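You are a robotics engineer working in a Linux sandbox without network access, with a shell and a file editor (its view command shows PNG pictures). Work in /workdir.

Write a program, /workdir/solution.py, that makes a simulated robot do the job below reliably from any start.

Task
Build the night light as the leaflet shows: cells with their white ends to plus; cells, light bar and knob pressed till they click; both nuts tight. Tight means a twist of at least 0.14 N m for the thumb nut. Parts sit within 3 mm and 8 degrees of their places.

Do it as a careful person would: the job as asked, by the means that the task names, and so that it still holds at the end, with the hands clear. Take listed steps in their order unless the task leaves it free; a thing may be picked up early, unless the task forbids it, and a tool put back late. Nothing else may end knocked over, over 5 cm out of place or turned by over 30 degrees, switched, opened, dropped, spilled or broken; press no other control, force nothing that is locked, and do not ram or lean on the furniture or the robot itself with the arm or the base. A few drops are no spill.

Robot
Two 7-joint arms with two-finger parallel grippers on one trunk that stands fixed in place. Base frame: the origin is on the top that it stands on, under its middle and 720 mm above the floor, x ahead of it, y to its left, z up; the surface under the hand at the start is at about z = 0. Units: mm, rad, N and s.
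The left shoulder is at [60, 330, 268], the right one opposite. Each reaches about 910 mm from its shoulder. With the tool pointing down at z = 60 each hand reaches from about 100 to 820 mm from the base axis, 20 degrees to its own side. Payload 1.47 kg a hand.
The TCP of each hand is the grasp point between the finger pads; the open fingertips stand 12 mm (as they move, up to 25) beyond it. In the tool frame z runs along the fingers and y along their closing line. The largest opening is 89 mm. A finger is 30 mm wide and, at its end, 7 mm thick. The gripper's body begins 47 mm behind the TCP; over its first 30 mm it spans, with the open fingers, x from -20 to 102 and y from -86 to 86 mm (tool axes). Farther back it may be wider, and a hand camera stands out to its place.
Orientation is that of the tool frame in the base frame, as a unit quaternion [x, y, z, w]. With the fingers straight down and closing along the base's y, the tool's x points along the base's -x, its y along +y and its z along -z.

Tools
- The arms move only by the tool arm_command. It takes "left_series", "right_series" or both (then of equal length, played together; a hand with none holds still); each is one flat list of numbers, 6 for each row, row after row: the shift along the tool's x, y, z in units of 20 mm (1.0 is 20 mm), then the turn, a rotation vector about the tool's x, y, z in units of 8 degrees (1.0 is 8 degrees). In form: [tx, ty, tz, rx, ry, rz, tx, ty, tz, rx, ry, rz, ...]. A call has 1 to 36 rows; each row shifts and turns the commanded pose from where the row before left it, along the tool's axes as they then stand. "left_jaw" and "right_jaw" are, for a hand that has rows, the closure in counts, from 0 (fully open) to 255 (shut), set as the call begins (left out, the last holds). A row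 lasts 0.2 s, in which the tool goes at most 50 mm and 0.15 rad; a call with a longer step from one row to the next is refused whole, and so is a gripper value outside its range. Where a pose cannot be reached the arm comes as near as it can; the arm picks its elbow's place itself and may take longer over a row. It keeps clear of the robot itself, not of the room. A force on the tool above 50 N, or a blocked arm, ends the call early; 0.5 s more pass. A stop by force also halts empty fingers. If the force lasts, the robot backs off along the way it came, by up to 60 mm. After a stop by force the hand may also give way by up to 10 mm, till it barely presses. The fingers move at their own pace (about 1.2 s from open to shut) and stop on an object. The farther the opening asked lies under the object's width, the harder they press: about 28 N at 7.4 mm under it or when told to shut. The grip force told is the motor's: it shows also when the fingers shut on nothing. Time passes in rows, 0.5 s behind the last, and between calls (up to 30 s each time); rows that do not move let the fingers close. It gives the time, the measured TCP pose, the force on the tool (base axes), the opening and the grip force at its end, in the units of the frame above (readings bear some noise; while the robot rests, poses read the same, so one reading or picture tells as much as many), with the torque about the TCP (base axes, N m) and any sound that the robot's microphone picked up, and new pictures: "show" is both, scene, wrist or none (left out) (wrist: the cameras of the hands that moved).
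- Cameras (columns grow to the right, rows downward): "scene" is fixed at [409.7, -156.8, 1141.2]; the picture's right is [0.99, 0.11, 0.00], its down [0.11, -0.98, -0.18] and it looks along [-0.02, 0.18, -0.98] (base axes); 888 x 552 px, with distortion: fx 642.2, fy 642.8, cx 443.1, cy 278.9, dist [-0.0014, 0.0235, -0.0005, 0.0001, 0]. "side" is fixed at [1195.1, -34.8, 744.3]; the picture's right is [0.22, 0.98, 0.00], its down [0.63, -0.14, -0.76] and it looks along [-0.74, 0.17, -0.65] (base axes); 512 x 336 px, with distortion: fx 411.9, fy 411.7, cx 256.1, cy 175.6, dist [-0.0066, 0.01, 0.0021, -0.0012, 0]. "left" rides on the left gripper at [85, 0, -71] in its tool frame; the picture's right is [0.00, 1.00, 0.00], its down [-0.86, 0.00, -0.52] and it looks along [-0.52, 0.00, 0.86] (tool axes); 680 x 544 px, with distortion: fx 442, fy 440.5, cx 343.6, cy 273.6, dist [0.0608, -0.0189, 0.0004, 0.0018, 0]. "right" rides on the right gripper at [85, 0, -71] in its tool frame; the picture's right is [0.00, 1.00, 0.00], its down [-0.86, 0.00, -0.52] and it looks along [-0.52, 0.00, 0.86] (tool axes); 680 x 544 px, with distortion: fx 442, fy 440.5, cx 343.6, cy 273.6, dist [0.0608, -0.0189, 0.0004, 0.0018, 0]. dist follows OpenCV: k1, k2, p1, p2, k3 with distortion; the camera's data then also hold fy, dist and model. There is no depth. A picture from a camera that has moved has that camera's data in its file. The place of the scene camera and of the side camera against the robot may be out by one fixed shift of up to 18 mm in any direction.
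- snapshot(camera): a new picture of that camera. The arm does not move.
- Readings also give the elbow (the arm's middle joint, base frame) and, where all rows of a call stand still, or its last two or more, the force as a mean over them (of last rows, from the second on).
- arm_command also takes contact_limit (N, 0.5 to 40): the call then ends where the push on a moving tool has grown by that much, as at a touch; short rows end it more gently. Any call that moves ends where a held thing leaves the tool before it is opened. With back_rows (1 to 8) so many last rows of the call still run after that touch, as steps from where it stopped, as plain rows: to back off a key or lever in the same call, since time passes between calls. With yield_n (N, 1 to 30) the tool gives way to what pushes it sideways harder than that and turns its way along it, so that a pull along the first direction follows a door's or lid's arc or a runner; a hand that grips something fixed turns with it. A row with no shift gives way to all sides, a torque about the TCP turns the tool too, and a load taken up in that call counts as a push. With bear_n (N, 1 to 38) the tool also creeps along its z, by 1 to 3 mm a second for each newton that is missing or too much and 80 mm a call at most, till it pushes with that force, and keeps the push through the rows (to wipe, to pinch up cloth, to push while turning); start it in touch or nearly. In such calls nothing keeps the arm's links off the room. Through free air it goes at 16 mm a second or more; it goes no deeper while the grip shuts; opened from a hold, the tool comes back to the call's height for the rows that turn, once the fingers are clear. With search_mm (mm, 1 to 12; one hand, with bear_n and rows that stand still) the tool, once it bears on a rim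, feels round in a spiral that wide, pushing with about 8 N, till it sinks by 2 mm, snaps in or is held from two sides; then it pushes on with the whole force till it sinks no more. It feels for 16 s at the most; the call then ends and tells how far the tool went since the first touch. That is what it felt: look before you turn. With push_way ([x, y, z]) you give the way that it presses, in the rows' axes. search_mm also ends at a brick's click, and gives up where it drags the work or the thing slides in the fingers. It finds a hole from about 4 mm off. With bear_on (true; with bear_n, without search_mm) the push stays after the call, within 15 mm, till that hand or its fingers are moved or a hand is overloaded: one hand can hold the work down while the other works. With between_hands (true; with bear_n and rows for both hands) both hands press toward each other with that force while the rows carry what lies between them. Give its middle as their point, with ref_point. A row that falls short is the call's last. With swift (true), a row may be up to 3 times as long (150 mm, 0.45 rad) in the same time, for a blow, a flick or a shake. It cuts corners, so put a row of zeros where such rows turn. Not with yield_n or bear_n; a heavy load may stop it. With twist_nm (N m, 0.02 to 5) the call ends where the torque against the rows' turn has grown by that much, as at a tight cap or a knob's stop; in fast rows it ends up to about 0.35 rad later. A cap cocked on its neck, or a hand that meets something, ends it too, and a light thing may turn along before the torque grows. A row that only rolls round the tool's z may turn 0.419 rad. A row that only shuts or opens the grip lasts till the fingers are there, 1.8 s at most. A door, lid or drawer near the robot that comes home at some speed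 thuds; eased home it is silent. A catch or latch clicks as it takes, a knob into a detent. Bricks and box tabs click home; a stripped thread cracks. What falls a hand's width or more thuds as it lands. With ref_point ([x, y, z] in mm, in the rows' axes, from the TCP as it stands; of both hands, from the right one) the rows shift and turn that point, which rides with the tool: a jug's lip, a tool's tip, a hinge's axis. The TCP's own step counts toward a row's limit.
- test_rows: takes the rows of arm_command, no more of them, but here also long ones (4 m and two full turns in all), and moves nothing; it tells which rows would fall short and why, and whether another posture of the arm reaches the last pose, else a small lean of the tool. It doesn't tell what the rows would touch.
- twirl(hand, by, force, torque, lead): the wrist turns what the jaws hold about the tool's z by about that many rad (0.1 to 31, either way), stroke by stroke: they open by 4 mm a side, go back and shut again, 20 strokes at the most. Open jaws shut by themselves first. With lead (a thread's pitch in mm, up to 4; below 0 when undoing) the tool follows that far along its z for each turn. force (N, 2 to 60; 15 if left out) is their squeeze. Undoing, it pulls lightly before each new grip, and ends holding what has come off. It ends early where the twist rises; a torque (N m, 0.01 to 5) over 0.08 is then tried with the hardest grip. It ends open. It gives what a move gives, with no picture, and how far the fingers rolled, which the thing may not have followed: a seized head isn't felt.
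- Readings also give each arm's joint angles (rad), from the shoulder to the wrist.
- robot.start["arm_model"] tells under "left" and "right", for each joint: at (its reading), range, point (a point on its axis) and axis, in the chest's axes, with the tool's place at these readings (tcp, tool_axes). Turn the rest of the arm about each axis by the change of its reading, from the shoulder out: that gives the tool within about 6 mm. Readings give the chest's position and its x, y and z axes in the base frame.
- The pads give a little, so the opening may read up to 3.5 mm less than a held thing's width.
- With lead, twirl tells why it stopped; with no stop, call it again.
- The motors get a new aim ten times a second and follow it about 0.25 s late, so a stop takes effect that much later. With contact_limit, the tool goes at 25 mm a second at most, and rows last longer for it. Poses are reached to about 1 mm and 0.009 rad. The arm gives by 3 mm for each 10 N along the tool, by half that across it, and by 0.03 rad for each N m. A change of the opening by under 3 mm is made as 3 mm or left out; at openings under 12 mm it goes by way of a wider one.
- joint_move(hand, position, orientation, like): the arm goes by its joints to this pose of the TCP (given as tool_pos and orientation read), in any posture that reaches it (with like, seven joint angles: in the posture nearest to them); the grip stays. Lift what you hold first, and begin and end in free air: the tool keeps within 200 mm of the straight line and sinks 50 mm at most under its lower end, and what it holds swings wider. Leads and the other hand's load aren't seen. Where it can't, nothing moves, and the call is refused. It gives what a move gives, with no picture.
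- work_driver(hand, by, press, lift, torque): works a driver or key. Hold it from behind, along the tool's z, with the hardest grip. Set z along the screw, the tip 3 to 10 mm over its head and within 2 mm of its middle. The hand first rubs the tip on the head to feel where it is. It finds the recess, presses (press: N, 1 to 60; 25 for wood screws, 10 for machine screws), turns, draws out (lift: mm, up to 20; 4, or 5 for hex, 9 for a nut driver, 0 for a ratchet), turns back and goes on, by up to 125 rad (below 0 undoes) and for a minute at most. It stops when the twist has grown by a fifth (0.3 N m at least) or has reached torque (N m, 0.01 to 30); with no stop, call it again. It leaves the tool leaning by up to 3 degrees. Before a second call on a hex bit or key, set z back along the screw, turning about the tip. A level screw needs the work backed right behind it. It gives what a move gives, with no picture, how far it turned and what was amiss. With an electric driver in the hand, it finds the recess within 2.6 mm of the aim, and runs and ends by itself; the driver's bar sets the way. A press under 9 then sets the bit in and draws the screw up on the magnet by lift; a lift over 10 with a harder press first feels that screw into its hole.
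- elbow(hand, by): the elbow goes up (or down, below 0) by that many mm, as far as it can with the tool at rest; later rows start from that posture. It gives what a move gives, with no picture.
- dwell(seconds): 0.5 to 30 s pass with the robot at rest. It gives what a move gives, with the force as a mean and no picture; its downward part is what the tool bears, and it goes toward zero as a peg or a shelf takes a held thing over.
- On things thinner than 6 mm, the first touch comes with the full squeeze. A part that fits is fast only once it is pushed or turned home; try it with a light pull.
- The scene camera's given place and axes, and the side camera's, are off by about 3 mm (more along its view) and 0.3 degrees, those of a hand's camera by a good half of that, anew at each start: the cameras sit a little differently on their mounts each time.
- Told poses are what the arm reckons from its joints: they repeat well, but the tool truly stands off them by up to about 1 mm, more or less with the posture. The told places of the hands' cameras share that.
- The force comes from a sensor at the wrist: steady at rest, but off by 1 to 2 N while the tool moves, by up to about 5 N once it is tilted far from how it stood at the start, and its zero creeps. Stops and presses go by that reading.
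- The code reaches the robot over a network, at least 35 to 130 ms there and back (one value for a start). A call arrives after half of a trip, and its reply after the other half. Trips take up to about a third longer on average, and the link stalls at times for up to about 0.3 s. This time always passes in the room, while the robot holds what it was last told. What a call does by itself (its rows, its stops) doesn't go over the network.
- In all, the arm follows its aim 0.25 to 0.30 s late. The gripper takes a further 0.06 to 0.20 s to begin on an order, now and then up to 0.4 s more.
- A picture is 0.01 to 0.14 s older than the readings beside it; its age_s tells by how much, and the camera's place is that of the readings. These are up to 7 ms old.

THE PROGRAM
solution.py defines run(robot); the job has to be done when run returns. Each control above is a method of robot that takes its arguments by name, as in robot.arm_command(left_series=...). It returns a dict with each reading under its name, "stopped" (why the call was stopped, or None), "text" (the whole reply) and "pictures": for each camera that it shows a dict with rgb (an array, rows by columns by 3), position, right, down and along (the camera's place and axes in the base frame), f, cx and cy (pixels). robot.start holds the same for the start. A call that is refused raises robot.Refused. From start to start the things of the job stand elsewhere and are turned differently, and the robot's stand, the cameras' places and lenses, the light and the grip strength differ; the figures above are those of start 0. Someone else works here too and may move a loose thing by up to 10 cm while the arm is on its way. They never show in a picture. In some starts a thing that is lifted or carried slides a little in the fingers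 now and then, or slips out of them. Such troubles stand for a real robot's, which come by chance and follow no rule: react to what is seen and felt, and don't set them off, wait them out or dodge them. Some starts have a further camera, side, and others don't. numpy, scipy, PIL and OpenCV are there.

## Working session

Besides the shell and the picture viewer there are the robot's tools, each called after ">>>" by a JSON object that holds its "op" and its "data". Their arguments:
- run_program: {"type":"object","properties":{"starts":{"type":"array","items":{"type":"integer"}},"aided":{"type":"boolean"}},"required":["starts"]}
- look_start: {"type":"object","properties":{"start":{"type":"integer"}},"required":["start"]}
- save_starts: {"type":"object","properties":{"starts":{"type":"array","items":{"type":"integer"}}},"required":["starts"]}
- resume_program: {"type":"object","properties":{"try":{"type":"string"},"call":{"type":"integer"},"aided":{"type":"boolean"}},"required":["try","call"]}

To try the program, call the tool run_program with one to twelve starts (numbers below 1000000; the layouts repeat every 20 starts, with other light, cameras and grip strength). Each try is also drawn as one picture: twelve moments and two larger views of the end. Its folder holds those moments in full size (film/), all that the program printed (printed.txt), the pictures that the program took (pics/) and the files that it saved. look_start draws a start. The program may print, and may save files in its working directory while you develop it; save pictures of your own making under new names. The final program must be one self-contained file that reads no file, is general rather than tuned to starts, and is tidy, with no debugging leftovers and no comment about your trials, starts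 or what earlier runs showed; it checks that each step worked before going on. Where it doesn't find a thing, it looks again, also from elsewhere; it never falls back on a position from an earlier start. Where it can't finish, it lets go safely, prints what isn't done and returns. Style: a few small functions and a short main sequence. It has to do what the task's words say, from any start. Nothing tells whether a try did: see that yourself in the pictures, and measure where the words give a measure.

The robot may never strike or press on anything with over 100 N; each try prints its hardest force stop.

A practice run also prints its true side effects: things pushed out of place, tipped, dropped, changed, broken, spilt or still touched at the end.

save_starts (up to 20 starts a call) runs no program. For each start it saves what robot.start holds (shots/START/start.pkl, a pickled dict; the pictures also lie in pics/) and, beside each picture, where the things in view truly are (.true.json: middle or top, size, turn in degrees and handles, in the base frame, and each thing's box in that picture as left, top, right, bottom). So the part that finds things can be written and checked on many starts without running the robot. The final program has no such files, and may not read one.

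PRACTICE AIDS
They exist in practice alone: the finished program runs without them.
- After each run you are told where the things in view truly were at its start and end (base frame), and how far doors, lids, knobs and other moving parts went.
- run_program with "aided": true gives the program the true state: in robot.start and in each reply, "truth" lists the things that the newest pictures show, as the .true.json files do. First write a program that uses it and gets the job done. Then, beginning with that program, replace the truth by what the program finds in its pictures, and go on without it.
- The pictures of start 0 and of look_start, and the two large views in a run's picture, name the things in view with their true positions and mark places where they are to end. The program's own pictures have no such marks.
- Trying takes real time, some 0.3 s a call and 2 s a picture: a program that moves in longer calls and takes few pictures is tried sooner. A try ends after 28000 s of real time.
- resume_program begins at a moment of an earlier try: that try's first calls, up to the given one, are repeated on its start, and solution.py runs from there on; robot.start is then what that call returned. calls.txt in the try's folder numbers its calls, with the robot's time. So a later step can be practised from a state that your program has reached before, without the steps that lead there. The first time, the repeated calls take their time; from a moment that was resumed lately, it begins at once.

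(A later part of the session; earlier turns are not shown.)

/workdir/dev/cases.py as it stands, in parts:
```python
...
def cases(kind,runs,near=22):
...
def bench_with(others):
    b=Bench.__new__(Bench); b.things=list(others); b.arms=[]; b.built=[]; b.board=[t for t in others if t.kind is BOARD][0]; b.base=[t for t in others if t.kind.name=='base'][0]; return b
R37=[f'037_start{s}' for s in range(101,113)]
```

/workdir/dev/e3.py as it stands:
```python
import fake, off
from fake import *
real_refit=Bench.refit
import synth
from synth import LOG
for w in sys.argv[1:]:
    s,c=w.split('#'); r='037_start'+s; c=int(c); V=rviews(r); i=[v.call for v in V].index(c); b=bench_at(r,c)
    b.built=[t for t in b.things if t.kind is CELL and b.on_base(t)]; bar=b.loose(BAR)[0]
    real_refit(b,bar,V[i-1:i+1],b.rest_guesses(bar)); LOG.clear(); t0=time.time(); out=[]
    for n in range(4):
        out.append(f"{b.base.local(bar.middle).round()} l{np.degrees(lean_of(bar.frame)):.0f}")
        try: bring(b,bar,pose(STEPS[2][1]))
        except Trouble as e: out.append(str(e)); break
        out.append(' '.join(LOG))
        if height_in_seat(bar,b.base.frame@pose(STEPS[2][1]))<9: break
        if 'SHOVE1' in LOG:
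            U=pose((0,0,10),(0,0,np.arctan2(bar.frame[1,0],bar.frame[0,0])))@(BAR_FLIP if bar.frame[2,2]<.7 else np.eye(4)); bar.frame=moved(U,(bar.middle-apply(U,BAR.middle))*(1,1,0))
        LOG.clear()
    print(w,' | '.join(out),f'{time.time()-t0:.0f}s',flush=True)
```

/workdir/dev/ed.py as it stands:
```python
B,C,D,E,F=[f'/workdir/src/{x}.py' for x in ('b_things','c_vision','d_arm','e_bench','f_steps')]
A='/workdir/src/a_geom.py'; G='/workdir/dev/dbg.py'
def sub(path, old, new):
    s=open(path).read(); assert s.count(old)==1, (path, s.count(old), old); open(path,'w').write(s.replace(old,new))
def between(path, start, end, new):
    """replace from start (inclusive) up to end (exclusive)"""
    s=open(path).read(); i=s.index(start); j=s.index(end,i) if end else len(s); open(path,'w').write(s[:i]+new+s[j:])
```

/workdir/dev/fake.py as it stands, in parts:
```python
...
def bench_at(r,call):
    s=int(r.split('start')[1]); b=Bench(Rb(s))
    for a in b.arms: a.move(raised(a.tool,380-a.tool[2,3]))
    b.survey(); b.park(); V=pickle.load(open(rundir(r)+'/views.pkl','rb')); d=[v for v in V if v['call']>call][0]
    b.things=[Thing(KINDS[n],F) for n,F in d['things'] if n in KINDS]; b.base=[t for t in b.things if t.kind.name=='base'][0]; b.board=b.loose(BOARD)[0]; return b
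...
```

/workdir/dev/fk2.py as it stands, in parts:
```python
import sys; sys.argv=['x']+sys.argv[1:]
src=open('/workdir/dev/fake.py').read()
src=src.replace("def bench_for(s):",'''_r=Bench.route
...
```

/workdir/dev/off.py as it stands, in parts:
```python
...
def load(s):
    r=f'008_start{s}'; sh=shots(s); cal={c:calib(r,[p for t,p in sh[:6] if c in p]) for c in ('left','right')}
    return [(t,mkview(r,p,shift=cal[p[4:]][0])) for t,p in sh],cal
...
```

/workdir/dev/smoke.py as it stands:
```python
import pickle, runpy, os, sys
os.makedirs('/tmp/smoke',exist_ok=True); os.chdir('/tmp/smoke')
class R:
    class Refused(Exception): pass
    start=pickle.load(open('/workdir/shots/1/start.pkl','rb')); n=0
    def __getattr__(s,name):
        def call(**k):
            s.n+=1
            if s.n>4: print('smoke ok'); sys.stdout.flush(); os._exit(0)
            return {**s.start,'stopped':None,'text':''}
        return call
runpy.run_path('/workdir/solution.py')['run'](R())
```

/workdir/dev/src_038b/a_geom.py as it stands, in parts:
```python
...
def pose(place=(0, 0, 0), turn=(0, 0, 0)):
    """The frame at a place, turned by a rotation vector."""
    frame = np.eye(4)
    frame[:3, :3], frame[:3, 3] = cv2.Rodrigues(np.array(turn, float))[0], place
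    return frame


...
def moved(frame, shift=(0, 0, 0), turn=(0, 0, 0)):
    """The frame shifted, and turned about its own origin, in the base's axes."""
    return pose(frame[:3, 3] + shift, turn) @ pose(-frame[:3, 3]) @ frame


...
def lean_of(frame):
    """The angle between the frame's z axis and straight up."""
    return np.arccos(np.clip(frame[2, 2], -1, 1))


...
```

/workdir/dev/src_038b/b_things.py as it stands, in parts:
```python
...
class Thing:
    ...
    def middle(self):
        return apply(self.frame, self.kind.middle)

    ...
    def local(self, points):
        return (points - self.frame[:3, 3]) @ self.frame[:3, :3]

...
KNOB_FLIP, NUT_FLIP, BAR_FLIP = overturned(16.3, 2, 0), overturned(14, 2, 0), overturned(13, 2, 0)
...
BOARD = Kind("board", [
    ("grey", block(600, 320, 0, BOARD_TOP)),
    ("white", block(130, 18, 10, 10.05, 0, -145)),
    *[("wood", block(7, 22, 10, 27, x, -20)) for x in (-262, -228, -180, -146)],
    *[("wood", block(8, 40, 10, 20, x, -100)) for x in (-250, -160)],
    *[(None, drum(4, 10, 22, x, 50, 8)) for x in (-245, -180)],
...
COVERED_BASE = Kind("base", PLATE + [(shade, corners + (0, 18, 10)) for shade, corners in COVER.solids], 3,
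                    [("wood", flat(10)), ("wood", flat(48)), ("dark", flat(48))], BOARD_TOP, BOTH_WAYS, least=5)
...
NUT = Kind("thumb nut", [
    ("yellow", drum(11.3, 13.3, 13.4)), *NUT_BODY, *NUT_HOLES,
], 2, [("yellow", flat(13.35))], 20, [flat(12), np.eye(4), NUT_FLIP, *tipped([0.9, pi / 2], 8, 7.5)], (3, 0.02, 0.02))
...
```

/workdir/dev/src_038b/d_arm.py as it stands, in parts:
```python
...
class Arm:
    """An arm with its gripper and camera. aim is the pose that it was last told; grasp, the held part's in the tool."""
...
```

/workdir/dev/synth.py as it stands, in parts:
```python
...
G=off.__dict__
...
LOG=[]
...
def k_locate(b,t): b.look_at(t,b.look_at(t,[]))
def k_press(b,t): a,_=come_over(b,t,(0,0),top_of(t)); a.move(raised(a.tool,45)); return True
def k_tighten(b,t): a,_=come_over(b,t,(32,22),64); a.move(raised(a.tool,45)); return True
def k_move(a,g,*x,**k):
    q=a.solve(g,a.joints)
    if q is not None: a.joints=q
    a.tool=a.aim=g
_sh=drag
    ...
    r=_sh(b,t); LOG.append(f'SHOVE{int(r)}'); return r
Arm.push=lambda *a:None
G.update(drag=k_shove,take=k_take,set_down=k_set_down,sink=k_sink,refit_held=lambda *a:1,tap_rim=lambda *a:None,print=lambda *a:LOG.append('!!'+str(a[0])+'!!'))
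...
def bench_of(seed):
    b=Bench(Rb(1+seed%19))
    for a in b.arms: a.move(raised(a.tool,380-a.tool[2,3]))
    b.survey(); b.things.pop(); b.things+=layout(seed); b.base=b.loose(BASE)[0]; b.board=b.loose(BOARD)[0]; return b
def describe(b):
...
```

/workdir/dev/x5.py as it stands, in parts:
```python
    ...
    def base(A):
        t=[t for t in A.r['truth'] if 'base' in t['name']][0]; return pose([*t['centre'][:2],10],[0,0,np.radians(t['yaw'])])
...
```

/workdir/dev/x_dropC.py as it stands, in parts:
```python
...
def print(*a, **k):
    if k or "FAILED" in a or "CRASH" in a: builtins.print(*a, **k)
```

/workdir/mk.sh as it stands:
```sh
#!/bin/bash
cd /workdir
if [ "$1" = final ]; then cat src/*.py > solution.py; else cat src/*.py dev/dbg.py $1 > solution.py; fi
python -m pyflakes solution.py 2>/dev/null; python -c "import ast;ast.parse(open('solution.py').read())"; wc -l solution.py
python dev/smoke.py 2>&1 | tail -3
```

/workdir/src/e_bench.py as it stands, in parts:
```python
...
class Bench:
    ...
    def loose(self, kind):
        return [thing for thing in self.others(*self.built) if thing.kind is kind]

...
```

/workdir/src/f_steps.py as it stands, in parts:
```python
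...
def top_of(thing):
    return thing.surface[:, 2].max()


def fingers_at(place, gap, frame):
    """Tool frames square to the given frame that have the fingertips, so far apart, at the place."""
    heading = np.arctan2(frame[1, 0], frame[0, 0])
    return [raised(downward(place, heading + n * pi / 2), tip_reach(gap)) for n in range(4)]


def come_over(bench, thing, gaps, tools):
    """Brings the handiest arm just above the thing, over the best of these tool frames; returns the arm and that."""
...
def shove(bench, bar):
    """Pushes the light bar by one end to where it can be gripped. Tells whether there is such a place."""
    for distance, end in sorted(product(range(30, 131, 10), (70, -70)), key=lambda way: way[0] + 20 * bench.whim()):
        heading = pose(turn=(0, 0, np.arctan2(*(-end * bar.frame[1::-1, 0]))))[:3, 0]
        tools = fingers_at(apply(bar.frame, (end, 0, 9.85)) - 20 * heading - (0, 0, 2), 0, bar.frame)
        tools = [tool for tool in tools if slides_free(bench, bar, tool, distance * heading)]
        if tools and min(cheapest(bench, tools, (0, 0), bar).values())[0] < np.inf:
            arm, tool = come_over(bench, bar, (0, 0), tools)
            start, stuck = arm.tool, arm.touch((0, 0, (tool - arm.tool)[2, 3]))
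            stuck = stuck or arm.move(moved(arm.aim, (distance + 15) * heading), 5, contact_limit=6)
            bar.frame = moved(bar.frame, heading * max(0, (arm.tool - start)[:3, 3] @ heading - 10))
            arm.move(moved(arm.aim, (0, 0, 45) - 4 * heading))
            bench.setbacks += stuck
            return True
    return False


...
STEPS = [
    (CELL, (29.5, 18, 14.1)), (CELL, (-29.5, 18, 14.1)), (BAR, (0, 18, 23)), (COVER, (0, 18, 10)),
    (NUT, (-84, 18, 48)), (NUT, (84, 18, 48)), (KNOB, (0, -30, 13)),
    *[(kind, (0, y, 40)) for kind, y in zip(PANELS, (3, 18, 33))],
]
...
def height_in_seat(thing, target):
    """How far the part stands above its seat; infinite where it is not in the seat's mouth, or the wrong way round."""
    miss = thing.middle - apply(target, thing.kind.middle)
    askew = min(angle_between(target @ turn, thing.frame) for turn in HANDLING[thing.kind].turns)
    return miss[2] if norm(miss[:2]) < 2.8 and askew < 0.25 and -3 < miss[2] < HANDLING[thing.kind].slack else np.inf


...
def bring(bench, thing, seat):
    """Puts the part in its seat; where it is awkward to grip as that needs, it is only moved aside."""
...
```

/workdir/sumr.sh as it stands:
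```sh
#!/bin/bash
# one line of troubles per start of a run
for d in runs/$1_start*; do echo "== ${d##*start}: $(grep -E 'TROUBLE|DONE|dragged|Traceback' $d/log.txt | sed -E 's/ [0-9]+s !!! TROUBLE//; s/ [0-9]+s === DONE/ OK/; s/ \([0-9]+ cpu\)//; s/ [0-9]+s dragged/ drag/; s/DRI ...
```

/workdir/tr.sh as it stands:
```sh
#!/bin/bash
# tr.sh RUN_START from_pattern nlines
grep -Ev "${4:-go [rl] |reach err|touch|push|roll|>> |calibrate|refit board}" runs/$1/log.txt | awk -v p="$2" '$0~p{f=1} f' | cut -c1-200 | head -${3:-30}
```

```bash
cd /workdir; PYTHONPATH=dev python - <<'EOF'
from ed import *
sub(F,"        heading = pose(turn=(0, 0, np.arctan2(*(-end * bar.frame[1::-1, 0]))))[:3, 0]\n","        heading = -np.sign(end) * bar.frame[:3, 0] * (1, 1, 0) / norm(bar.frame[:2, 0])\n")
S='/workdir/dev/synth.py'
sub(S,"come_over(b,t,(0,0),top_of(t))","come_over(b,t,(0,0),fingers_at((*t.middle[:2],top_of(t)),0,b.base.frame))")
sub(S,"come_over(b,t,(32,22),64)","come_over(b,t,(32,22),fingers_at((*t.middle[:2],64),22,b.base.frame))")
sub(S,"Arm.push=lambda","""_sv=shove; _ho=hand_over
def k_sv(b,t):
    m=t.middle; T=Arm.touch; Arm.touch=lambda a,s:k_move(a,moved(a.aim,s)); r=_sv(b,t); Arm.touch=T; LOG.append(f'SHOVE{int(r)}({norm(t.middle-m):.0f})'); return r
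def k_ho(*a): t=time.time(); _ho(*a); LOG.append(f'HAND({time.time()-t:.0f}s)')
G.update(shove=k_sv,hand_over=k_ho)
Arm.push=lambda""")
sub(S,"b.board=b.loose(BOARD)[0]; return b","b.board=b.loose(BOARD)[0]; b.board_frame=b.board.frame; return b")
sub('/workdir/dev/fake.py',"b.board=b.loose(BOARD)[0]; return b","b.board=b.loose(BOARD)[0]; b.board_frame=b.board.frame; return b")
sub('/workdir/dev/cases.py',"; return b","; b.board_frame=b.board.frame; return b")
sub('/workdir/dev/e3.py',"r='037_start'+s;","r=('037_start' if int(s)<113 else '038_start')+s;")
sub('/workdir/dev/e3.py',"if 'SHOVE1' in LOG:","if 'SHOVE1' in ' '.join(LOG) and abs(bar.frame[2,2])<.7:")
EOF
cd dev; cat > e4.py <<'EOF'
import fake, off
from fake import *
import synth
from synth import LOG
for w in sys.argv[1:]:
    s,c=w.split('#'); r='038_start'+s; b=bench_at(r,int(c)-1); b.base.kind=COVERED_BASE
    nut=max(b.loose(NUT),key=lambda t:lean_of(t.frame)); LOG.clear(); t0=time.time(); out=[]
    nut.frame=moved(pose((0,0,10))@NUT_FLIP,nut.middle*(1,1,0))
    for n in range(3):
        out.append(f"{b.base.local(nut.middle).round()} l{np.degrees(lean_of(nut.frame)):.0f}")
        try: bring(b,nut,pose(STEPS[4+int(s)%2][1]))
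        except Trouble as e: out.append(str(e)); break
        out.append(' '.join(LOG)); LOG.clear()
        if height_in_seat(nut,b.base.frame@pose(STEPS[4+int(s)%2][1]))<9: break
    print(w,' | '.join(out),f'{time.time()-t0:.0f}s',flush=True)
EOF
(timeout 550 python e3.py 115#600 117#385 116#423 121#256 113#1036 123#258 > /tmp/a.txt 2>&1 &) ; timeout 550 python e4.py 116#912 113#1500 119#1100 125#700 126#800 123#950 2>&1 | tail -20; sleep 5; tail -20 /tmp/a.txt
```

```text
116#912 [-15.  59.   7.] l180 | thu:l1 thu:r0 HAND(6s) 7s
113#1500 [  4. 115.   7.] l180 | thu:l1 thu:r0 HAND(7s) 9s
119#1100 [-132.   82.    8.] l180 | thu:l1 thu:r2 HAND(6s) 9s
125#700 [ 10. 108.   8.] l180 | thu:r1 thu:l0 HAND(7s) 9s
126#800 [-117.   95.    8.] l180 | thu:l1 thu:r0 HAND(6s) 8s
123#950 [ 8. 96.  8.] l180 | thu:r1 thu:l0 HAND(8s) 10s
Traceback (most recent call last):
  File "/workdir/dev/e3.py", line 12, in <module>
    try: bring(b,bar,pose(STEPS[2][1]))
         ~~~~~^^^^^^^^^^^^^^^^^^^^^^^^^
  File "all", line 1615, in bring
  File "all", line 1602, in move_aside
  File "/workdir/dev/synth.py", line 54, in k_sv
    m=t.middle; T=Arm.touch; Arm.touch=lambda a,s:k_move(a,moved(a.aim,s)); r=_sv(b,t); Arm.touch=T; LOG.append(f'SHOVE{int(r)}({norm(t.middle-m):.0f})'); return r
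                                                                              ~~~^^^^^
  File "all", line 1529, in shove
TypeError: unsupported operand type(s) for +=: 'int' and 'NoneType'
```

```bash
cd /workdir/dev; sed -i 's/^    a.tool=a.aim=g$/    a.tool=a.aim=g; return False/' synth.py fake.py; (timeout 550 python e3.py 115#600 117#385 116#423 > /tmp/a.txt 2>&1 &) ; timeout 550 python e3.py 121#256 102#400 103#301 2>&1 | tail; sleep 8; tail /tmp/a.txt; for s in 113 114 118 123 125 126; do grep -B30 "dragged True" ../runs/038_start$s/log.txt | grep "seat? light" | awk -v s=$s '{printf "%s%s ", s, $1}'; done
```

```text
121#256 [-4. -7. 21.] l30 | SHOVE1(35) | [-39.  -6.  21.] l30 | lig:l7 > | [-99. 118.   8.] l0 | lig:l5 15s
102#400 [-17. -84.   6.] l179 | lig:r7 lig:l0 HAND(3s) 4s
103#301 [ 9. 64. 12.] l165 | SHOVE1(55) | [64. 61. 12.] l165 | lig:l5 lig:r0 HAND(3s) 4s
115#600 [-38.  65.  24.] l104 | SHOVE0(0) cov:r2 > | [-38.  65.  24.] l104 | SHOVE1(35) | [-7. 80.  5.] l180 | lig:r6 lig:l0 HAND(2s) 7s
117#385 [ 4. 73.  8.] l7 | SHOVE1(65) | [69. 66.  8.] l7 | lig:l6 > | [-175.  139.    8.] l0 | lig:l1 14s
116#423 [-6. 85.  8.] l22 | lig:r9 3s
113#1035 113#1066 114#334 118#304 123#254 123#325 123#396 123#419 125#326 125#347 126#358 
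```

```bash
cd /workdir; sed -e 's/^_DROP = .*/_DROP = {BAR: 3, NUT: 4}/' -e 's/^STEPS = .*/STEPS = [*STEPS[2:4], (NUT, (84, 18, 52))]/' dev/x_dropC.py > dev/x_dropD.py; ./mk.sh dev/x_dropD.py
```

```text
1801 solution.py
smoke ok
```

>>> {"op": "run_program", "data": {"starts": [113,115,116,117,119,121,123,125,126,131], "aided": true}}

```text
start 113: the program ran to its end; ended at 897 s after 450 calls; force stops 0; side effects: none; picture: runs/039_start113/film.png
truly, at the start (base frame, mm): slotted cover middle [343.0, 81.0, 29.0], turned 45.0 degrees; forest panel middle [626.0, 88.0, 38.0], turned 45.0 degrees; mountain panel middle [566.0, 148.0, 52.0], turned 45.0 degrees; sun panel middle [505.0, 210.0, 68.0], turned 45.0 degrees; battery cell middle [161.0, -218.0, 7.0], turned 79.0 degrees; battery cell middle [317.0, -152.0, 17.0], turned 2.0 degrees; light bar middle [506.0, -129.0, 12.0], turned 85.0 degrees; thumb nut middle [209.0, -131.0, 29.0], turned 45.0 degrees; thumb nut middle [255.0, -85.0, 29.0], turned 45.0 degrees; dimmer knob middle [313.0, -288.0, 18.0], turned -42.0 degrees; night light leaflet middle [218.0, 236.0, 133.0], turned 51.0 degrees; night light kit board middle [417.0, 7.0, 14.0], turned 45.0 degrees; night light base middle [438.0, -14.0, 39.0], turned 45.0 degrees
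truly, at the end (base frame, mm): slotted cover middle [426.0, -1.0, 39.0], turned 44.0 degrees; forest panel middle [626.0, 88.0, 38.0], turned 45.0 degrees; mountain panel middle [566.0, 148.0, 52.0], turned 45.0 degrees; sun panel middle [505.0, 210.0, 68.0], turned 45.0 degrees; battery cell middle [161.0, -218.0, 7.0], turned 79.0 degrees; battery cell middle [317.0, -152.0, 17.0], turned 2.0 degrees; light bar middle [426.0, -1.0, 40.0], turned -135.0 degrees; thumb nut middle [209.0, -131.0, 29.0], turned 45.0 degrees; thumb nut middle [486.0, 58.0, 70.0], turned -95.0 degrees; dimmer knob middle [313.0, -288.0, 18.0], turned -42.0 degrees; night light leaflet middle [218.0, 236.0, 133.0], turned 51.0 degrees

start 115: the program ran to its end; ended at 860 s after 443 calls; force stops 0; side effects: none; picture: runs/039_start115/film.png
truly, at the start (base frame, mm): slotted cover middle [356.0, 98.0, 29.0], turned 75.0 degrees; forest panel middle [626.0, 88.0, 38.0], turned 45.0 degrees; mountain panel middle [566.0, 148.0, 52.0], turned 45.0 degrees; sun panel middle [505.0, 210.0, 68.0], turned 45.0 degrees; battery cell middle [200.0, -216.0, 14.0], turned -149.0 degrees; battery cell middle [441.0, -225.0, 12.0], turned -25.0 degrees; light bar middle [282.0, -294.0, 7.0], turned -44.0 degrees; thumb nut middle [209.0, -131.0, 29.0], turned 45.0 degrees; thumb nut middle [255.0, -85.0, 29.0], turned 45.0 degrees; dimmer knob middle [209.0, 38.0, 13.0], turned -39.0 degrees; night light leaflet middle [218.0, 235.0, 133.0], turned 46.0 degrees; night light base middle [438.0, -14.0, 39.0], turned 45.0 degrees; night light kit board middle [417.0, 7.0, 14.0], turned 45.0 degrees
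truly, at the end (base frame, mm): slotted cover middle [424.0, -3.0, 39.0], turned 45.0 degrees; forest panel middle [626.0, 88.0, 38.0], turned 45.0 degrees; mountain panel middle [566.0, 148.0, 52.0], turned 45.0 degrees; sun panel middle [505.0, 210.0, 68.0], turned 45.0 degrees; battery cell middle [200.0, -216.0, 14.0], turned -149.0 degrees; battery cell middle [441.0, -225.0, 12.0], turned -25.0 degrees; light bar middle [425.0, -3.0, 40.0], turned 45.0 degrees; thumb nut middle [209.0, -131.0, 29.0], turned 45.0 degrees; thumb nut middle [484.0, 57.0, 70.0], turned 174.0 degrees; dimmer knob middle [209.0, 38.0, 13.0], turned -39.0 degrees; night light leaflet middle [218.0, 235.0, 133.0], turned 46.0 degrees

start 116: the program ran to its end; ended at 841 s after 427 calls; force stops 0; side effects: none; picture: runs/039_start116/film.png
truly, at the start (base frame, mm): slotted cover middle [325.0, 99.0, 29.0], turned -126.0 degrees; forest panel middle [661.0, 124.0, 38.0], turned 45.0 degrees; mountain panel middle [601.0, 184.0, 52.0], turned 45.0 degrees; sun panel middle [540.0, 245.0, 68.0], turned 45.0 degrees; battery cell middle [193.0, -170.0, 7.0], turned -106.0 degrees; battery cell middle [610.0, 95.0, 17.0], turned -48.0 degrees; light bar middle [342.0, -199.0, 20.0], turned -112.0 degrees; thumb nut middle [244.0, -95.0, 29.0], turned 45.0 degrees; thumb nut middle [290.0, -49.0, 29.0], turned 45.0 degrees; dimmer knob middle [276.0, -122.0, 18.0], turned 124.0 degrees; night light leaflet middle [279.0, 298.0, 133.0], turned 46.0 degrees; night light kit board middle [453.0, 42.0, 14.0], turned 45.0 degrees; night light base middle [474.0, 21.0, 39.0], turned 45.0 degrees
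truly, at the end (base frame, mm): slotted cover middle [462.0, 34.0, 39.0], turned -135.0 degrees; forest panel middle [661.0, 124.0, 38.0], turned 45.0 degrees; mountain panel middle [601.0, 184.0, 52.0], turned 45.0 degrees; sun panel middle [540.0, 245.0, 68.0], turned 45.0 degrees; battery cell middle [193.0, -170.0, 7.0], turned -106.0 degrees; battery cell middle [611.0, 95.0, 17.0], turned -48.0 degrees; light bar middle [462.0, 33.0, 40.0], turned 45.0 degrees; thumb nut middle [521.0, 93.0, 70.0], turned 39.0 degrees; thumb nut middle [290.0, -49.0, 29.0], turned 45.0 degrees; dimmer knob middle [276.0, -122.0, 18.0], turned 124.0 degrees; night light leaflet middle [279.0, 298.0, 133.0], turned 46.0 degrees

start 117: the program ran to its end; ended at 726 s after 368 calls; force stops 0; side effects: none; picture: runs/039_start117/film.png
truly, at the start (base frame, mm): slotted cover middle [337.0, 61.0, 29.0], turned -148.0 degrees; forest panel middle [626.0, 88.0, 38.0], turned 45.0 degrees; mountain panel middle [566.0, 148.0, 52.0], turned 45.0 degrees; sun panel middle [505.0, 210.0, 68.0], turned 45.0 degrees; battery cell middle [215.0, -311.0, 7.0], turned -3.0 degrees; battery cell middle [462.0, -157.0, 17.0], turned 135.0 degrees; light bar middle [417.0, -225.0, 12.0], turned 80.0 degrees; thumb nut middle [209.0, -131.0, 29.0], turned 45.0 degrees; thumb nut middle [255.0, -85.0, 29.0], turned 45.0 degrees; dimmer knob middle [277.0, -152.0, 18.0], turned 64.0 degrees; night light base middle [438.0, -14.0, 39.0], turned 45.0 degrees; night light kit board middle [417.0, 7.0, 14.0], turned 45.0 degrees; night light leaflet middle [272.0, 295.0, 133.0], turned 42.0 degrees
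truly, at the end (base frame, mm): slotted cover middle [426.0, 2.0, 39.0], turned -136.0 degrees; forest panel middle [626.0, 88.0, 38.0], turned 45.0 degrees; mountain panel middle [566.0, 148.0, 52.0], turned 45.0 degrees; sun panel middle [505.0, 210.0, 68.0], turned 45.0 degrees; battery cell middle [215.0, -311.0, 7.0], turned -3.0 degrees; battery cell middle [464.0, -156.0, 17.0], turned 135.0 degrees; light bar middle [426.0, 2.0, 40.0], turned 44.0 degrees; thumb nut middle [209.0, -131.0, 29.0], turned 45.0 degrees; thumb nut middle [486.0, 60.0, 70.0], turned -19.0 degrees; dimmer knob middle [277.0, -152.0, 18.0], turned 64.0 degrees; night light leaflet middle [272.0, 295.0, 133.0], turned 42.0 degrees

start 119: the program ran to its end; ended at 1171 s after 545 calls; force stops 0; side effects: none; picture: runs/039_start119/film.png
truly, at the start (base frame, mm): slotted cover middle [382.0, 75.0, 29.0], turned 67.0 degrees; forest panel middle [580.0, 305.0, 38.0], turned 90.0 degrees; mountain panel middle [495.0, 305.0, 52.0], turned 90.0 degrees; sun panel middle [408.0, 305.0, 68.0], turned 90.0 degrees; battery cell middle [536.0, -238.0, 7.0], turned -1.0 degrees; battery cell middle [356.0, -122.0, 17.0], turned 80.0 degrees; light bar middle [584.0, -152.0, 20.0], turned -25.0 degrees; thumb nut middle [440.0, -145.0, 29.0], turned 90.0 degrees; thumb nut middle [440.0, -80.0, 29.0], turned 90.0 degrees; dimmer knob middle [640.0, -56.0, 18.0], turned -38.0 degrees; night light leaflet middle [190.0, 43.0, 133.0], turned 86.0 degrees; night light base middle [520.0, 100.0, 39.0], turned 90.0 degrees; night light kit board middle [490.0, 100.0, 14.0], turned 90.0 degrees
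truly, at the end (base frame, mm): slotted cover middle [502.0, 100.0, 39.0], turned 90.0 degrees; forest panel middle [580.0, 305.0, 38.0], turned 90.0 degrees; mountain panel middle [494.0, 309.0, 52.0], turned 90.0 degrees; sun panel middle [408.0, 305.0, 68.0], turned 90.0 degrees; battery cell middle [536.0, -238.0, 7.0], turned -1.0 degrees; battery cell middle [336.0, -117.0, 17.0], turned 76.0 degrees; light bar middle [503.0, 101.0, 40.0], turned 90.0 degrees; thumb nut middle [503.0, 185.0, 70.0], turned 60.0 degrees; thumb nut middle [440.0, -80.0, 29.0], turned 90.0 degrees; dimmer knob middle [640.0, -56.0, 18.0], turned -38.0 degrees

start 121: the program ran to its end; ended at 1147 s after 524 calls; force stops 0; side effects: none; picture: runs/039_start121/film.png
truly, at the start (base frame, mm): slotted cover middle [413.0, 87.0, 29.0], turned -100.0 degrees; forest panel middle [580.0, 305.0, 38.0], turned 90.0 degrees; mountain panel middle [495.0, 305.0, 52.0], turned 90.0 degrees; sun panel middle [408.0, 305.0, 68.0], turned 90.0 degrees; battery cell middle [477.0, -242.0, 7.0], turned 126.0 degrees; battery cell middle [529.0, -143.0, 17.0], turned 178.0 degrees; light bar middle [551.0, -51.0, 21.0], turned 162.0 degrees; thumb nut middle [440.0, -145.0, 29.0], turned 90.0 degrees; thumb nut middle [440.0, -80.0, 29.0], turned 90.0 degrees; dimmer knob middle [331.0, -103.0, 18.0], turned 8.0 degrees; night light leaflet middle [172.0, -12.0, 133.0], turned 94.0 degrees; night light kit board middle [490.0, 100.0, 14.0], turned 90.0 degrees; night light base middle [520.0, 100.0, 39.0], turned 90.0 degrees
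truly, at the end (base frame, mm): slotted cover middle [402.0, 1.0, 29.0], turned -30.0 degrees; forest panel middle [580.0, 305.0, 38.0], turned 90.0 degrees; mountain panel middle [495.0, 305.0, 52.0], turned 90.0 degrees; sun panel middle [408.0, 305.0, 68.0], turned 90.0 degrees; battery cell middle [477.0, -242.0, 7.0], turned 126.0 degrees; battery cell middle [529.0, -143.0, 17.0], turned 178.0 degrees; light bar middle [454.0, 282.0, 28.0], turned 86.0 degrees; thumb nut middle [440.0, -145.0, 29.0], turned 90.0 degrees; thumb nut middle [440.0, -80.0, 29.0], turned 90.0 degrees; dimmer knob middle [331.0, -103.0, 18.0], turned 8.0 degrees
FAILED the light bar could not be put in its place

start 123: the program ran to its end; ended at 764 s after 389 calls; force stops 0; side effects: none; picture: runs/039_start123/film.png
truly, at the start (base frame, mm): slotted cover middle [343.0, 81.0, 29.0], turned 45.0 degrees; forest panel middle [626.0, 88.0, 38.0], turned 45.0 degrees; mountain panel middle [566.0, 148.0, 52.0], turned 45.0 degrees; sun panel middle [505.0, 210.0, 68.0], turned 45.0 degrees; battery cell middle [177.0, -214.0, 7.0], turned 84.0 degrees; battery cell middle [161.0, -85.0, 17.0], turned -24.0 degrees; light bar middle [311.0, -249.0, 20.0], turned -137.0 degrees; thumb nut middle [209.0, -131.0, 29.0], turned 45.0 degrees; thumb nut middle [255.0, -85.0, 29.0], turned 45.0 degrees; dimmer knob middle [496.0, -132.0, 18.0], turned -64.0 degrees; night light base middle [438.0, -14.0, 39.0], turned 45.0 degrees; night light kit board middle [417.0, 7.0, 14.0], turned 45.0 degrees; night light leaflet middle [255.0, 277.0, 133.0], turned 42.0 degrees
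truly, at the end (base frame, mm): slotted cover middle [426.0, 0.0, 39.0], turned 45.0 degrees; forest panel middle [626.0, 88.0, 38.0], turned 45.0 degrees; mountain panel middle [566.0, 149.0, 52.0], turned 45.0 degrees; sun panel middle [505.0, 210.0, 68.0], turned 45.0 degrees; battery cell middle [177.0, -214.0, 7.0], turned 84.0 degrees; battery cell middle [161.0, -85.0, 17.0], turned -24.0 degrees; light bar middle [426.0, 0.0, 40.0], turned 45.0 degrees; thumb nut middle [209.0, -131.0, 29.0], turned 45.0 degrees; thumb nut middle [485.0, 59.0, 70.0], turned 50.0 degrees; dimmer knob middle [496.0, -132.0, 18.0], turned -64.0 degrees; night light leaflet middle [255.0, 277.0, 133.0], turned 42.0 degrees

start 125: the program ran to its end; ended at 995 s after 480 calls; force stops 0; side effects: none; picture: runs/039_start125/film.png
truly, at the start (base frame, mm): slotted cover middle [367.0, 35.0, 29.0], turned 106.0 degrees; forest panel middle [580.0, 205.0, 38.0], turned 90.0 degrees; mountain panel middle [495.0, 205.0, 52.0], turned 90.0 degrees; sun panel middle [410.0, 205.0, 68.0], turned 90.0 degrees; battery cell middle [527.0, -338.0, 7.0], turned -25.0 degrees; battery cell middle [380.0, -164.0, 17.0], turned -35.0 degrees; light bar middle [535.0, -162.0, 19.0], turned -169.0 degrees; thumb nut middle [440.0, -245.0, 29.0], turned 90.0 degrees; thumb nut middle [440.0, -180.0, 29.0], turned 90.0 degrees; dimmer knob middle [663.0, -213.0, 11.0], turned -98.0 degrees; night light base middle [520.0, 0.0, 39.0], turned 90.0 degrees; night light kit board middle [490.0, 0.0, 14.0], turned 90.0 degrees; night light leaflet middle [181.0, -31.0, 133.0], turned 94.0 degrees
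truly, at the end (base frame, mm): slotted cover middle [508.0, -6.0, 39.0], turned 89.0 degrees; forest panel middle [592.0, 197.0, 38.0], turned 89.0 degrees; mountain panel middle [549.0, 144.0, 12.0], turned 61.0 degrees; sun panel middle [418.0, 195.0, 68.0], turned 89.0 degrees; battery cell middle [527.0, -338.0, 7.0], turned -25.0 degrees; battery cell middle [383.0, -168.0, 17.0], turned -36.0 degrees; light bar middle [508.0, -6.0, 40.0], turned -91.0 degrees; thumb nut middle [509.0, 78.0, 70.0], turned 177.0 degrees; thumb nut middle [443.0, -186.0, 29.0], turned 89.0 degrees; dimmer knob middle [663.0, -213.0, 11.0], turned -98.0 degrees

start 126: the program ran to its end; ended at 718 s after 368 calls; force stops 0; side effects: none; picture: runs/039_start126/film.png
truly, at the start (base frame, mm): slotted cover middle [385.0, 100.0, 29.0], turned 90.0 degrees; forest panel middle [580.0, 305.0, 38.0], turned 90.0 degrees; mountain panel middle [495.0, 305.0, 52.0], turned 90.0 degrees; sun panel middle [408.0, 305.0, 68.0], turned 90.0 degrees; battery cell middle [529.0, -153.0, 17.0], turned 86.0 degrees; battery cell middle [612.0, -181.0, 17.0], turned 10.0 degrees; light bar middle [590.0, -105.0, 20.0], turned 90.0 degrees; thumb nut middle [440.0, -145.0, 29.0], turned 90.0 degrees; thumb nut middle [440.0, -80.0, 29.0], turned 90.0 degrees; dimmer knob middle [440.0, -211.0, 8.0], turned -132.0 degrees; night light kit board middle [490.0, 100.0, 14.0], turned 90.0 degrees; night light base middle [520.0, 100.0, 39.0], turned 90.0 degrees; night light leaflet middle [196.0, 67.0, 133.0], turned 88.0 degrees
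truly, at the end (base frame, mm): slotted cover middle [502.0, 100.0, 39.0], turned 90.0 degrees; forest panel middle [580.0, 305.0, 38.0], turned 90.0 degrees; mountain panel middle [495.0, 305.0, 52.0], turned 90.0 degrees; sun panel middle [408.0, 305.0, 68.0], turned 90.0 degrees; battery cell middle [529.0, -153.0, 17.0], turned 86.0 degrees; battery cell middle [612.0, -181.0, 17.0], turned 10.0 degrees; light bar middle [502.0, 100.0, 40.0], turned 90.0 degrees; thumb nut middle [502.0, 184.0, 70.0], turned 23.0 degrees; thumb nut middle [440.0, -80.0, 29.0], turned 90.0 degrees; dimmer knob middle [440.0, -211.0, 8.0], turned -132.0 degrees

start 131: the program ran to its end; ended at 805 s after 394 calls; force stops 0; side effects: none; picture: runs/039_start131/film.png
truly, at the start (base frame, mm): slotted cover middle [385.0, 100.0, 29.0], turned 90.0 degrees; forest panel middle [580.0, 305.0, 38.0], turned 90.0 degrees; mountain panel middle [495.0, 305.0, 52.0], turned 90.0 degrees; sun panel middle [408.0, 305.0, 68.0], turned 90.0 degrees; battery cell middle [488.0, -215.0, 7.0], turned 176.0 degrees; battery cell middle [573.0, -111.0, 17.0], turned -116.0 degrees; light bar middle [638.0, -187.0, 12.0], turned -178.0 degrees; thumb nut middle [440.0, -145.0, 29.0], turned 90.0 degrees; thumb nut middle [440.0, -80.0, 29.0], turned 90.0 degrees; dimmer knob middle [378.0, -215.0, 8.0], turned -162.0 degrees; night light base middle [520.0, 100.0, 39.0], turned 90.0 degrees; night light kit board middle [490.0, 100.0, 14.0], turned 90.0 degrees; night light leaflet middle [195.0, 58.0, 133.0], turned 91.0 degrees
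truly, at the end (base frame, mm): slotted cover middle [503.0, 100.0, 39.0], turned 91.0 degrees; forest panel middle [580.0, 305.0, 38.0], turned 90.0 degrees; mountain panel middle [495.0, 305.0, 52.0], turned 90.0 degrees; sun panel middle [408.0, 305.0, 68.0], turned 90.0 degrees; battery cell middle [488.0, -215.0, 7.0], turned 176.0 degrees; battery cell middle [570.0, -110.0, 17.0], turned -116.0 degrees; light bar middle [503.0, 100.0, 40.0], turned -90.0 degrees; thumb nut middle [502.0, 184.0, 70.0], turned -176.0 degrees; thumb nut middle [440.0, -80.0, 29.0], turned 90.0 degrees; dimmer knob middle [378.0, -215.0, 8.0], turned -162.0 degrees
```

```bash
cd /workdir; sed -i "s/TROUBLE|DONE|dragged|Traceback/TROUBLE|DONE|dragged|Traceback|handed/; s/s\/ \[0-9\]+s dragged\/ drag\/;/s\/ [0-9]+s dragged\/ drag\/; s\/ [0-9]+s handed over\/ HAND\/;/" sumr.sh; ./sumr.sh 039; grep -c "does not go in" runs/039*/log.txt | tr '\n' ' '
```

```text
== 113: #36 v bar;#51 drag shove True;#91 v bar;+#185 OK bar;#210 OK cover;#229 v nut;+++#385 nut slipped out of fingers;#427 HAND;#448 OK nut;
== 115: #23 drag shove False;#23 no grip was found for bar;#31 drag shove False;#31 no grip was found for bar;#39 drag shove False;#39 no grip was found for bar;#48 drag shove False;#48 no grip was found for bar;#98 v bar;#107 drag shove False;#156 HAND;#160 v bar;+#248 OK bar;#278 OK cover;#294 v nut;+++#423 HAND;#441 OK nut;
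== 116: #41 v bar;+#79 bar slipped out of fingers;#102 v bar;#154 OK bar;#180 OK cover;#196 v nut;+++#425 OK nut;
== 117: #43 v bar;#84 HAND;#88 v bar;+#154 drag shove True;#160 drag shove False;#160 no grip was found for bar;#193 HAND;#224 OK bar;#252 OK cover;#269 v nut;#289 nut slipped out of fingers;#333 v nut;+#366 OK nut;
== 119: #41 v bar;#74 bar slipped out of fingers;#96 v bar;+#137 drag shove False;#145 there is no free spot;#170 drag shove True;#243 OK bar;#272 OK cover;#296 v nut;++#364 nut slipped out of fingers;#395 v nut;#435 HAND;#543 OK nut;
== 121: #35 v bar;++#103 drag shove True;#109 drag shove False;#134 drag shove True;++++++++++++#291 bar could not be put in its place;#291 out of attempts;#303 drag shove True;+++++++++++++++++#521 bar could not be put in its place;
== 123: #36 v bar;#72 HAND;#75 v bar;#92 bar slipped out of fingers;#127 HAND;#132 v bar;#188 OK bar;#215 OK cover;#234 v nut;++#314 HAND;#317 v nut;#387 OK nut;
== 125: #44 v bar;++#116 drag shove True;#161 OK bar;#188 OK cover;#202 nut slipped out of fingers;#229 v nut;#275 arm found no way;#300 nut was not caught 0.0;#323 v nut;+#386 HAND;#390 v nut;#478 OK nut;
== 126: #40 v bar;+#100 HAND;#104 v bar;#120 drag shove True;#155 HAND;#192 OK bar;#219 OK cover;#242 v nut;+#299 HAND;#303 v nut;+#366 OK nut;
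== 131: #38 v bar;++#100 drag shove True;#173 OK bar;#201 OK cover;#217 v nut;#254 HAND;#258 v nut;#296 HAND;#299 v nut;+#392 OK nut;
runs/039_start113/log.txt:0 runs/039_start115/log.txt:0 runs/039_start116/log.txt:0 runs/039_start117/log.txt:0 runs/039_start119/log.txt:0 runs/039_start121/log.txt:0 runs/039_start123/log.txt:0 runs/039_start125/log.txt:0 runs/039_start126/log.txt:0 runs/039_start131/log.txt:0 
```

```bash
cd /workdir; echo 115; ./tr.sh 039_start115 "^#19 " 14 "go [rl] |reach err|roll|calibrate|refit (board|base)|push|>>|seat"; ./tr.sh 039_start115 "^#52 " 12 "go [rl] |reach err|roll|calibrate|refit (board|base)|push|>>|seat"; echo 125;  ./tr.sh 039_start125 "^#229 " 60 "roll|calibrate|refit (board|base)|push|seat"
```

```text
115
125
#229 463s !!! TROUBLE DRILL dropped thumb nut at [477 100 133] base [100 44 123] 
#230 465s    go r [563 -24 189] q [0.6 0.4 -0.0 1.6 0.0 1.1 1.1] links 45
#233 470s    go r [497 -42 189] q [0.6 0.2 -0.1 1.9 0.0 1.0 2.7] links 45
#236 479s    go r [478 100 97] q [0.8 0.6 0.0 1.6 -0.0 0.9 -2.3] links 45
#238 482s    go r [477 135 157] q [0.8 0.6 0.0 1.4 -0.0 1.1 -0.7] links 45
#239 483s   refit thumb nut n2 0.16 [485.8 85.2 67.2] yaw -59.9 lean 12.4 | d [27.8 -157.8 50.2] yaw -47 tilt 0
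#239 483s search thumb nut 0.49 [591.9 -137.2 29.0] yaw 0.1 lean 0.0 | d [151.9 42.8 0.0] yaw 90 tilt 0 (10 cpu)
#241 498s    go r [592 -138 98] q [0.3 0.5 0.0 1.8 -0.0 0.9 -1.2] links 43
#243 501s    go r [593 -137 98] q [0.3 0.5 -0.0 1.8 0.0 0.9 -2.8] links 44
#244 502s   refit thumb nut n2 0.09 [594.8 -140.8 29.2] yaw 0.9 lean 0.0 | d [154.8 39.2 0.2] yaw 90 tilt 0
#247 512s    go r [250 -130 430] q [1.2 -0.7 0.1 2.1 -0.5 1.8 1.7] links 45
#249 515s    go r [540 -150 380] q [0.6 -0.1 -0.0 1.9 -0.5 1.1 1.2] links 45
#252 521s    go r [260 -470 420] q [0.6 -1.0 -0.5 2.0 -0.4 2.0 0.7] links 45
#253 523s    go l [250 130 430] q [1.2 -0.6 0.1 2.1 -0.5 1.8 1.7] links 45
#255 525s    go l [540 150 380] q [0.6 -0.1 -0.0 1.9 -0.5 1.2 1.2] links 45
#256 526s search thumb nut 0.92 [456.6 243.0 16.1] yaw 0.2 lean 0.0 | d [-1.4 -0.0 -0.9] yaw -47 tilt 0 (3 cpu)
#258 532s    go l [456 243 85] q [0.4 0.0 -0.2 2.5 0.0 0.6 0.2] links 45
#261 536s    go l [457 278 145] q [0.1 -0.1 -0.0 2.4 -0.0 0.8 1.7] links 45
#262 537s   refit thumb nut n2 0.75 [457.6 242.4 16.3] yaw 3.2 lean 0.0 | d [-0.4 -0.6 -0.7] yaw -47 tilt 0
#262 537s plan thumb nut direct inf 
#262 537s plan thumb nut passing inf 
#262 537s plan thumb nut detour 7.4 left gap 35 grip [-0.9 0.0 32.2] z [0.39 -0.00 -0.92] tool z [-0.34 0.19 -0.92] (8 cpu)
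#262 537s plan thumb nut detour 7.5 left gap 35 grip [-0.9 0.0 32.2] z [0.39 -0.00 -0.92] tool z [-0.34 0.19 -0.92] (8 cpu)
#264 559s    go l [474 233 83] q [0.6 0.4 -0.3 2.0 0.0 1.2 2.9] links 45
#269 565s    reach err [0.1 -0.8 0.0] l [463.9 238.2 56.3] gap 35.1 F [0.0 0.0 0.0] Mz 0.02
#270 567s    touch False l [457.8 241.3 41.6] gap 35.1 F [-0.2 -0.3 0.0] Mz 0.0
#271 568s picked thumb nut last look 0.71 [457.5 242.5 16.3] yaw -29.0 lean 0.0 in tool [-8.9 0.0 23.7] gap 21.8 F [0.0 -0.3 0.0]
#275 573s REFUSED joint_move it found no way there; nothing moved
#275 573s !!! TROUBLE the arm found no way 
#277 577s    go l [458 242 77] q [0.6 0.3 -0.3 2.1 0.0 1.1 2.9] links 45
#278 578s    reach err [0.0 -0.3 0.4] l [457.9 241.5 60.0] gap 21.8 F [0.0 0.0 0.0] Mz -0.01
#279 581s     >> stopped in row 12 (left hand): the force on the tool changed by as much as was asked; the commanded pose now lies on the row's line, as far along as the tool got
#279 581s    touch True l [458.6 241.4 41.5] gap 21.8 F [0.0 0.2 0.5] Mz 0.01
#281 584s released
#283 586s    go l [497 42 189] q [0.6 0.2 -0.0 1.9 0.0 1.0 2.7] links 45
#286 595s    go l [479 -24 189] q [0.7 0.3 0.1 1.8 -0.0 1.1 -1.9] links 45
#288 598s    go l [461 244 150] q [0.2 0.1 -0.1 2.2 0.2 1.2 -2.6] links 45
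#290 604s    go l [422 304 129] q [-0.1 -0.3 0.1 2.7 0.5 0.6 1.7] links 41
#291 605s   refit thumb nut n2 0.79 [467.2 236.2 16.6] yaw 160.0 lean 1.3 | d [0.2 -0.8 -0.4] yaw -47 tilt 0
#291 605s plan thumb nut direct inf 
#291 605s plan thumb nut passing inf 
#291 605s plan thumb nut detour inf  (8 cpu)
#291 605s plan thumb nut detour 8.5 left gap 30 grip [5.2 -1.5 31.7] z [0.26 -0.09 -0.96] tool z [-0.22 0.15 -0.96] (57 cpu)
#291 605s plan thumb nut detour inf  (8 cpu)
#291 605s plan thumb nut detour 8.9 left gap 30 grip [5.4 -0.2 31.7] z [0.27 -0.01 -0.96] tool z [-0.22 0.15 -0.96] (60 cpu)
#294 640s    go l [472 232 85] q [0.6 0.3 -0.3 2.1 -0.0 1.0 2.9] links 45
#296 642s    reach err [0.2 0.3 -0.1] l [465.4 237.0 56.7] gap 29.6 F [0.0 0.0 0.0] Mz 0.0
#297 645s    touch False l [461.7 239.0 41.8] gap 29.6 F [0.1 0.0 -0.2] Mz 0.01
#300 649s !!! TROUBLE the thumb nut was not caught 0.0
#302 652s    go l [526 43 190] q [0.6 0.3 0.0 1.8 -0.0 1.1 2.1] links 45
#305 660s    go l [477 -6 190] q [0.7 0.3 0.0 1.8 -0.0 1.1 -2.5] links 45
#307 666s    go l [505 303 214] q [0.1 -0.1 0.0 2.2 0.0 1.0 1.1] links 45
#309 670s    go l [480 229 228] q [0.2 -0.3 0.0 2.5 0.1 0.7 -0.4] links 45
#310 671s   refit thumb nut n2 0.84 [522.3 264.5 17.4] yaw -150.6 lean 3.3 | d [0.3 0.5 0.4] yaw -28 tilt 0
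#310 671s plan thumb nut direct 0.7 left gap 35 grip [0.0 0.0 30.3] z [0.00 -0.00 -1.00] tool z [0.06 0.00 -1.00]
#310 671s plan thumb nut passing inf 
#312 677s    go l [518 264 86] q [0.1 0.2 0.0 2.3 -0.0 0.6 0.2] links 45
#316 682s    reach err [0.2 0.4 0.0] l [521.0 264.6 56.6] gap 34.7 F [0.0 0.0 0.0] Mz -0.04
#317 684s    touch False l [521.8 264.2 40.2] gap 34.7 F [0.1 -0.2 -0.1] Mz -0.05
#318 686s picked thumb nut last look 0.71 [523.1 264.3 17.4] yaw 3.0 lean 3.3 in tool [-0.2 0.0 23.0] gap 21.1 F [0.2 -0.4 0.0]
```

```bash
cd /workdir; python - <<'EOF'
import pickle, numpy as np
V=pickle.load(open('runs/039_start125/views.pkl','rb')); last={}
for v in V:
    for t in v['truth'] or []:
        if 'panel' in t['name'] or 'board' in t['name']:
            k=(tuple(t['centre']),t['tilt'])
            if last.get(t['name'])!=k: print(v['call'],t['name'],k); last[t['name']]=k
v=[v for v in V if v['call']>=264][0]; print([(n,F[:3,3].round(1)) for n,F in v['things'] if 'panel' in n])
EOF
sed -n '/^#27[0-9] /p' runs/039_start125/log.txt | cut -c1-150 | tail -3; sed -n 262,290p runs/039_start125/calls.txt | cut -c1-210
```

```text
6 forest panel ((580.0, 205.0, 38.0), 0)
6 mountain panel ((495.0, 205.0, 52.0), 0)
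6 sun panel ((410.0, 205.0, 68.0), 0)
8 night light kit board ((490.0, 0.0, 14.0), 0)
20 mold kit board ((422.0, -240.0, -200.0), 0)
285 forest panel ((592.0, 197.0, 38.0), 3)
285 mountain panel ((549.0, 139.0, 12.0), 90)
285 sun panel ((424.0, 199.0, 68.0), 3)
285 night light kit board ((497.0, -7.0, 14.0), 0)
295 sun panel ((418.0, 195.0, 68.0), 3)
326 mountain panel ((549.0, 144.0, 12.0), 90)
[('forest panel', array([581. , 205.9,  10. ])), ('mountain panel', array([494.8, 204.9,  11. ])), ('sun panel', array([410.6, 204.6,  10.2]))]
#278 578s    reach err [0.0 -0.3 0.4] l [457.9 241.5 60.0] gap 21.8 F [0.0 0.0 0.0] Mz -0.01
#279 581s     >> stopped in row 12 (left hand): the force on the tool changed by as much as was asked; the commanded pose now lies on the row's line, 
#279 581s    touch True l [458.6 241.4 41.5] gap 21.8 F [0.0 0.2 0.5] Mz 0.01
262 537.2 s arm_command
263 556.8 s arm_command
264 559.0 s joint_move
265 559.7 s arm_command
266 561.7 s arm_command
267 562.7 s arm_command
268 563.6 s arm_command
269 564.6 s arm_command
270 567.2 s arm_command
271 568.5 s arm_command
272 570.5 s arm_command
273 572.1 s arm_command
274 573.3 s joint_move
275 576.0 s arm_command
276 577.1 s joint_move
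277 578.5 s arm_command
278 581.4 s arm_command
279 582.4 s arm_command
280 584.3 s arm_command
281 585.2 s joint_move
282 586.3 s joint_move
283 587.9 s arm_command
284 588.7 s arm_command
285 594.7 s joint_move
286 595.5 s arm_command
287 597.6 s joint_move
288 598.3 s arm_command
289 604.1 s joint_move
290 604.9 s arm_command
```

```bash
cd /workdir; ./tr.sh 039_start115 "search light bar" 24 "go [rl] |reach err|roll|calibrate|refit (board|base)|push|>>|seat|search (f|m|s|t)"; grep -E "drag|TROUBLE|picked|plan.*(left|right)" runs/039_start115/log.txt | sed -n 9,16p | cut -c1-170
```

```text
#15 28s search light bar 0.85 [281.8 -295.7 6.8] yaw 136.5 lean 21.9 | d [-0.2 -1.7 -0.2] yaw -44 tilt 22 (11 cpu)
#15 28s search cell 0.88 [200.4 -217.3 12.5] yaw -148.2 lean 17.8 | d [0.4 -1.3 -1.5] yaw -149 tilt 97
#15 28s search cell 0.84 [441.2 -226.4 12.2] yaw -26.5 lean 13.3 | d [0.2 -1.4 0.2] yaw -25 tilt 63
#15 28s search knob 0.85 [209.6 37.1 10.5] yaw -14.4 lean 34.8 | d [0.6 -0.9 -2.5] yaw -39 tilt 39
#23 72s   refit light bar n2 0.90 [281.3 -294.4 6.0] yaw 136.4 lean 22.5 | d [-0.7 -0.4 -1.0] yaw -44 tilt 22
#23 72s plan light bar direct inf 
#23 72s plan light bar passing inf 
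#23 72s plan light bar detour inf 
#23 72s plan light bar detour inf 
#23 72s dragged shove False
#23 72s !!! TROUBLE no grip was found for the light bar 
#31 94s   refit cell n2 0.90 [199.7 -216.0 10.9] yaw -147.6 lean 17.0 | d [-0.3 -0.0 -3.1] yaw -149 tilt 97
#31 94s   refit light bar n2 0.84 [281.6 -294.6 5.3] yaw 136.4 lean 22.4 | d [-0.4 -0.6 -1.7] yaw -44 tilt 22
#31 94s plan light bar direct inf 
#31 94s plan light bar passing inf 
#31 94s plan light bar detour inf 
#31 94s plan light bar detour inf 
#31 94s dragged shove False
#31 94s !!! TROUBLE no grip was found for the light bar 
#39 115s   refit light bar n2 0.91 [281.4 -294.5 6.2] yaw 136.4 lean 22.4 | d [-0.6 -0.5 -0.8] yaw -44 tilt 22
#39 115s plan light bar direct inf 
#39 115s plan light bar passing inf 
#39 115s plan light bar detour inf 
#39 115s plan light bar detour inf 
#61 164s plan light bar detour 12.2 right gap 49 grip [70.0 6.4 25.0] z [0.00 -0.39 -0.92] tool z [0.01 0.03 -1.00]
#61 164s plan light bar detour 11.9 right gap 49 grip [-55.6 -6.4 26.6] z [-0.14 0.39 -0.91] tool z [0.11 -0.07 -0.99]
#69 182s picked light bar last look 0.88 [282.0 -295.3 8.6] yaw 136.0 lean 24.2 in tool [57.4 0.0 12.7] gap 36.9 F [0.4 0.0 1.1]
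#86 208s plan light bar direct 8.4 right gap 49 grip [0.0 -6.4 25.0] z [0.00 0.39 -0.92] tool z [-0.01 -0.02 -1.00]
#86 208s plan light bar detour 3.8 right gap 49 grip [0.0 -6.4 25.0] z [0.00 0.39 -0.92] tool z [-0.01 -0.02 -1.00]
#92 226s picked light bar last look 0.90 [266.0 -17.9 18.0] yaw 151.3 lean 22.1 in tool [-0.0 0.0 18.8] gap 35.6 F [-0.2 0.1 -0.4]
#98 235s !!! TROUBLE DRILL dropped light bar at [388 20 113] base [-12 59 103] 
#107 251s dragged shove False
```

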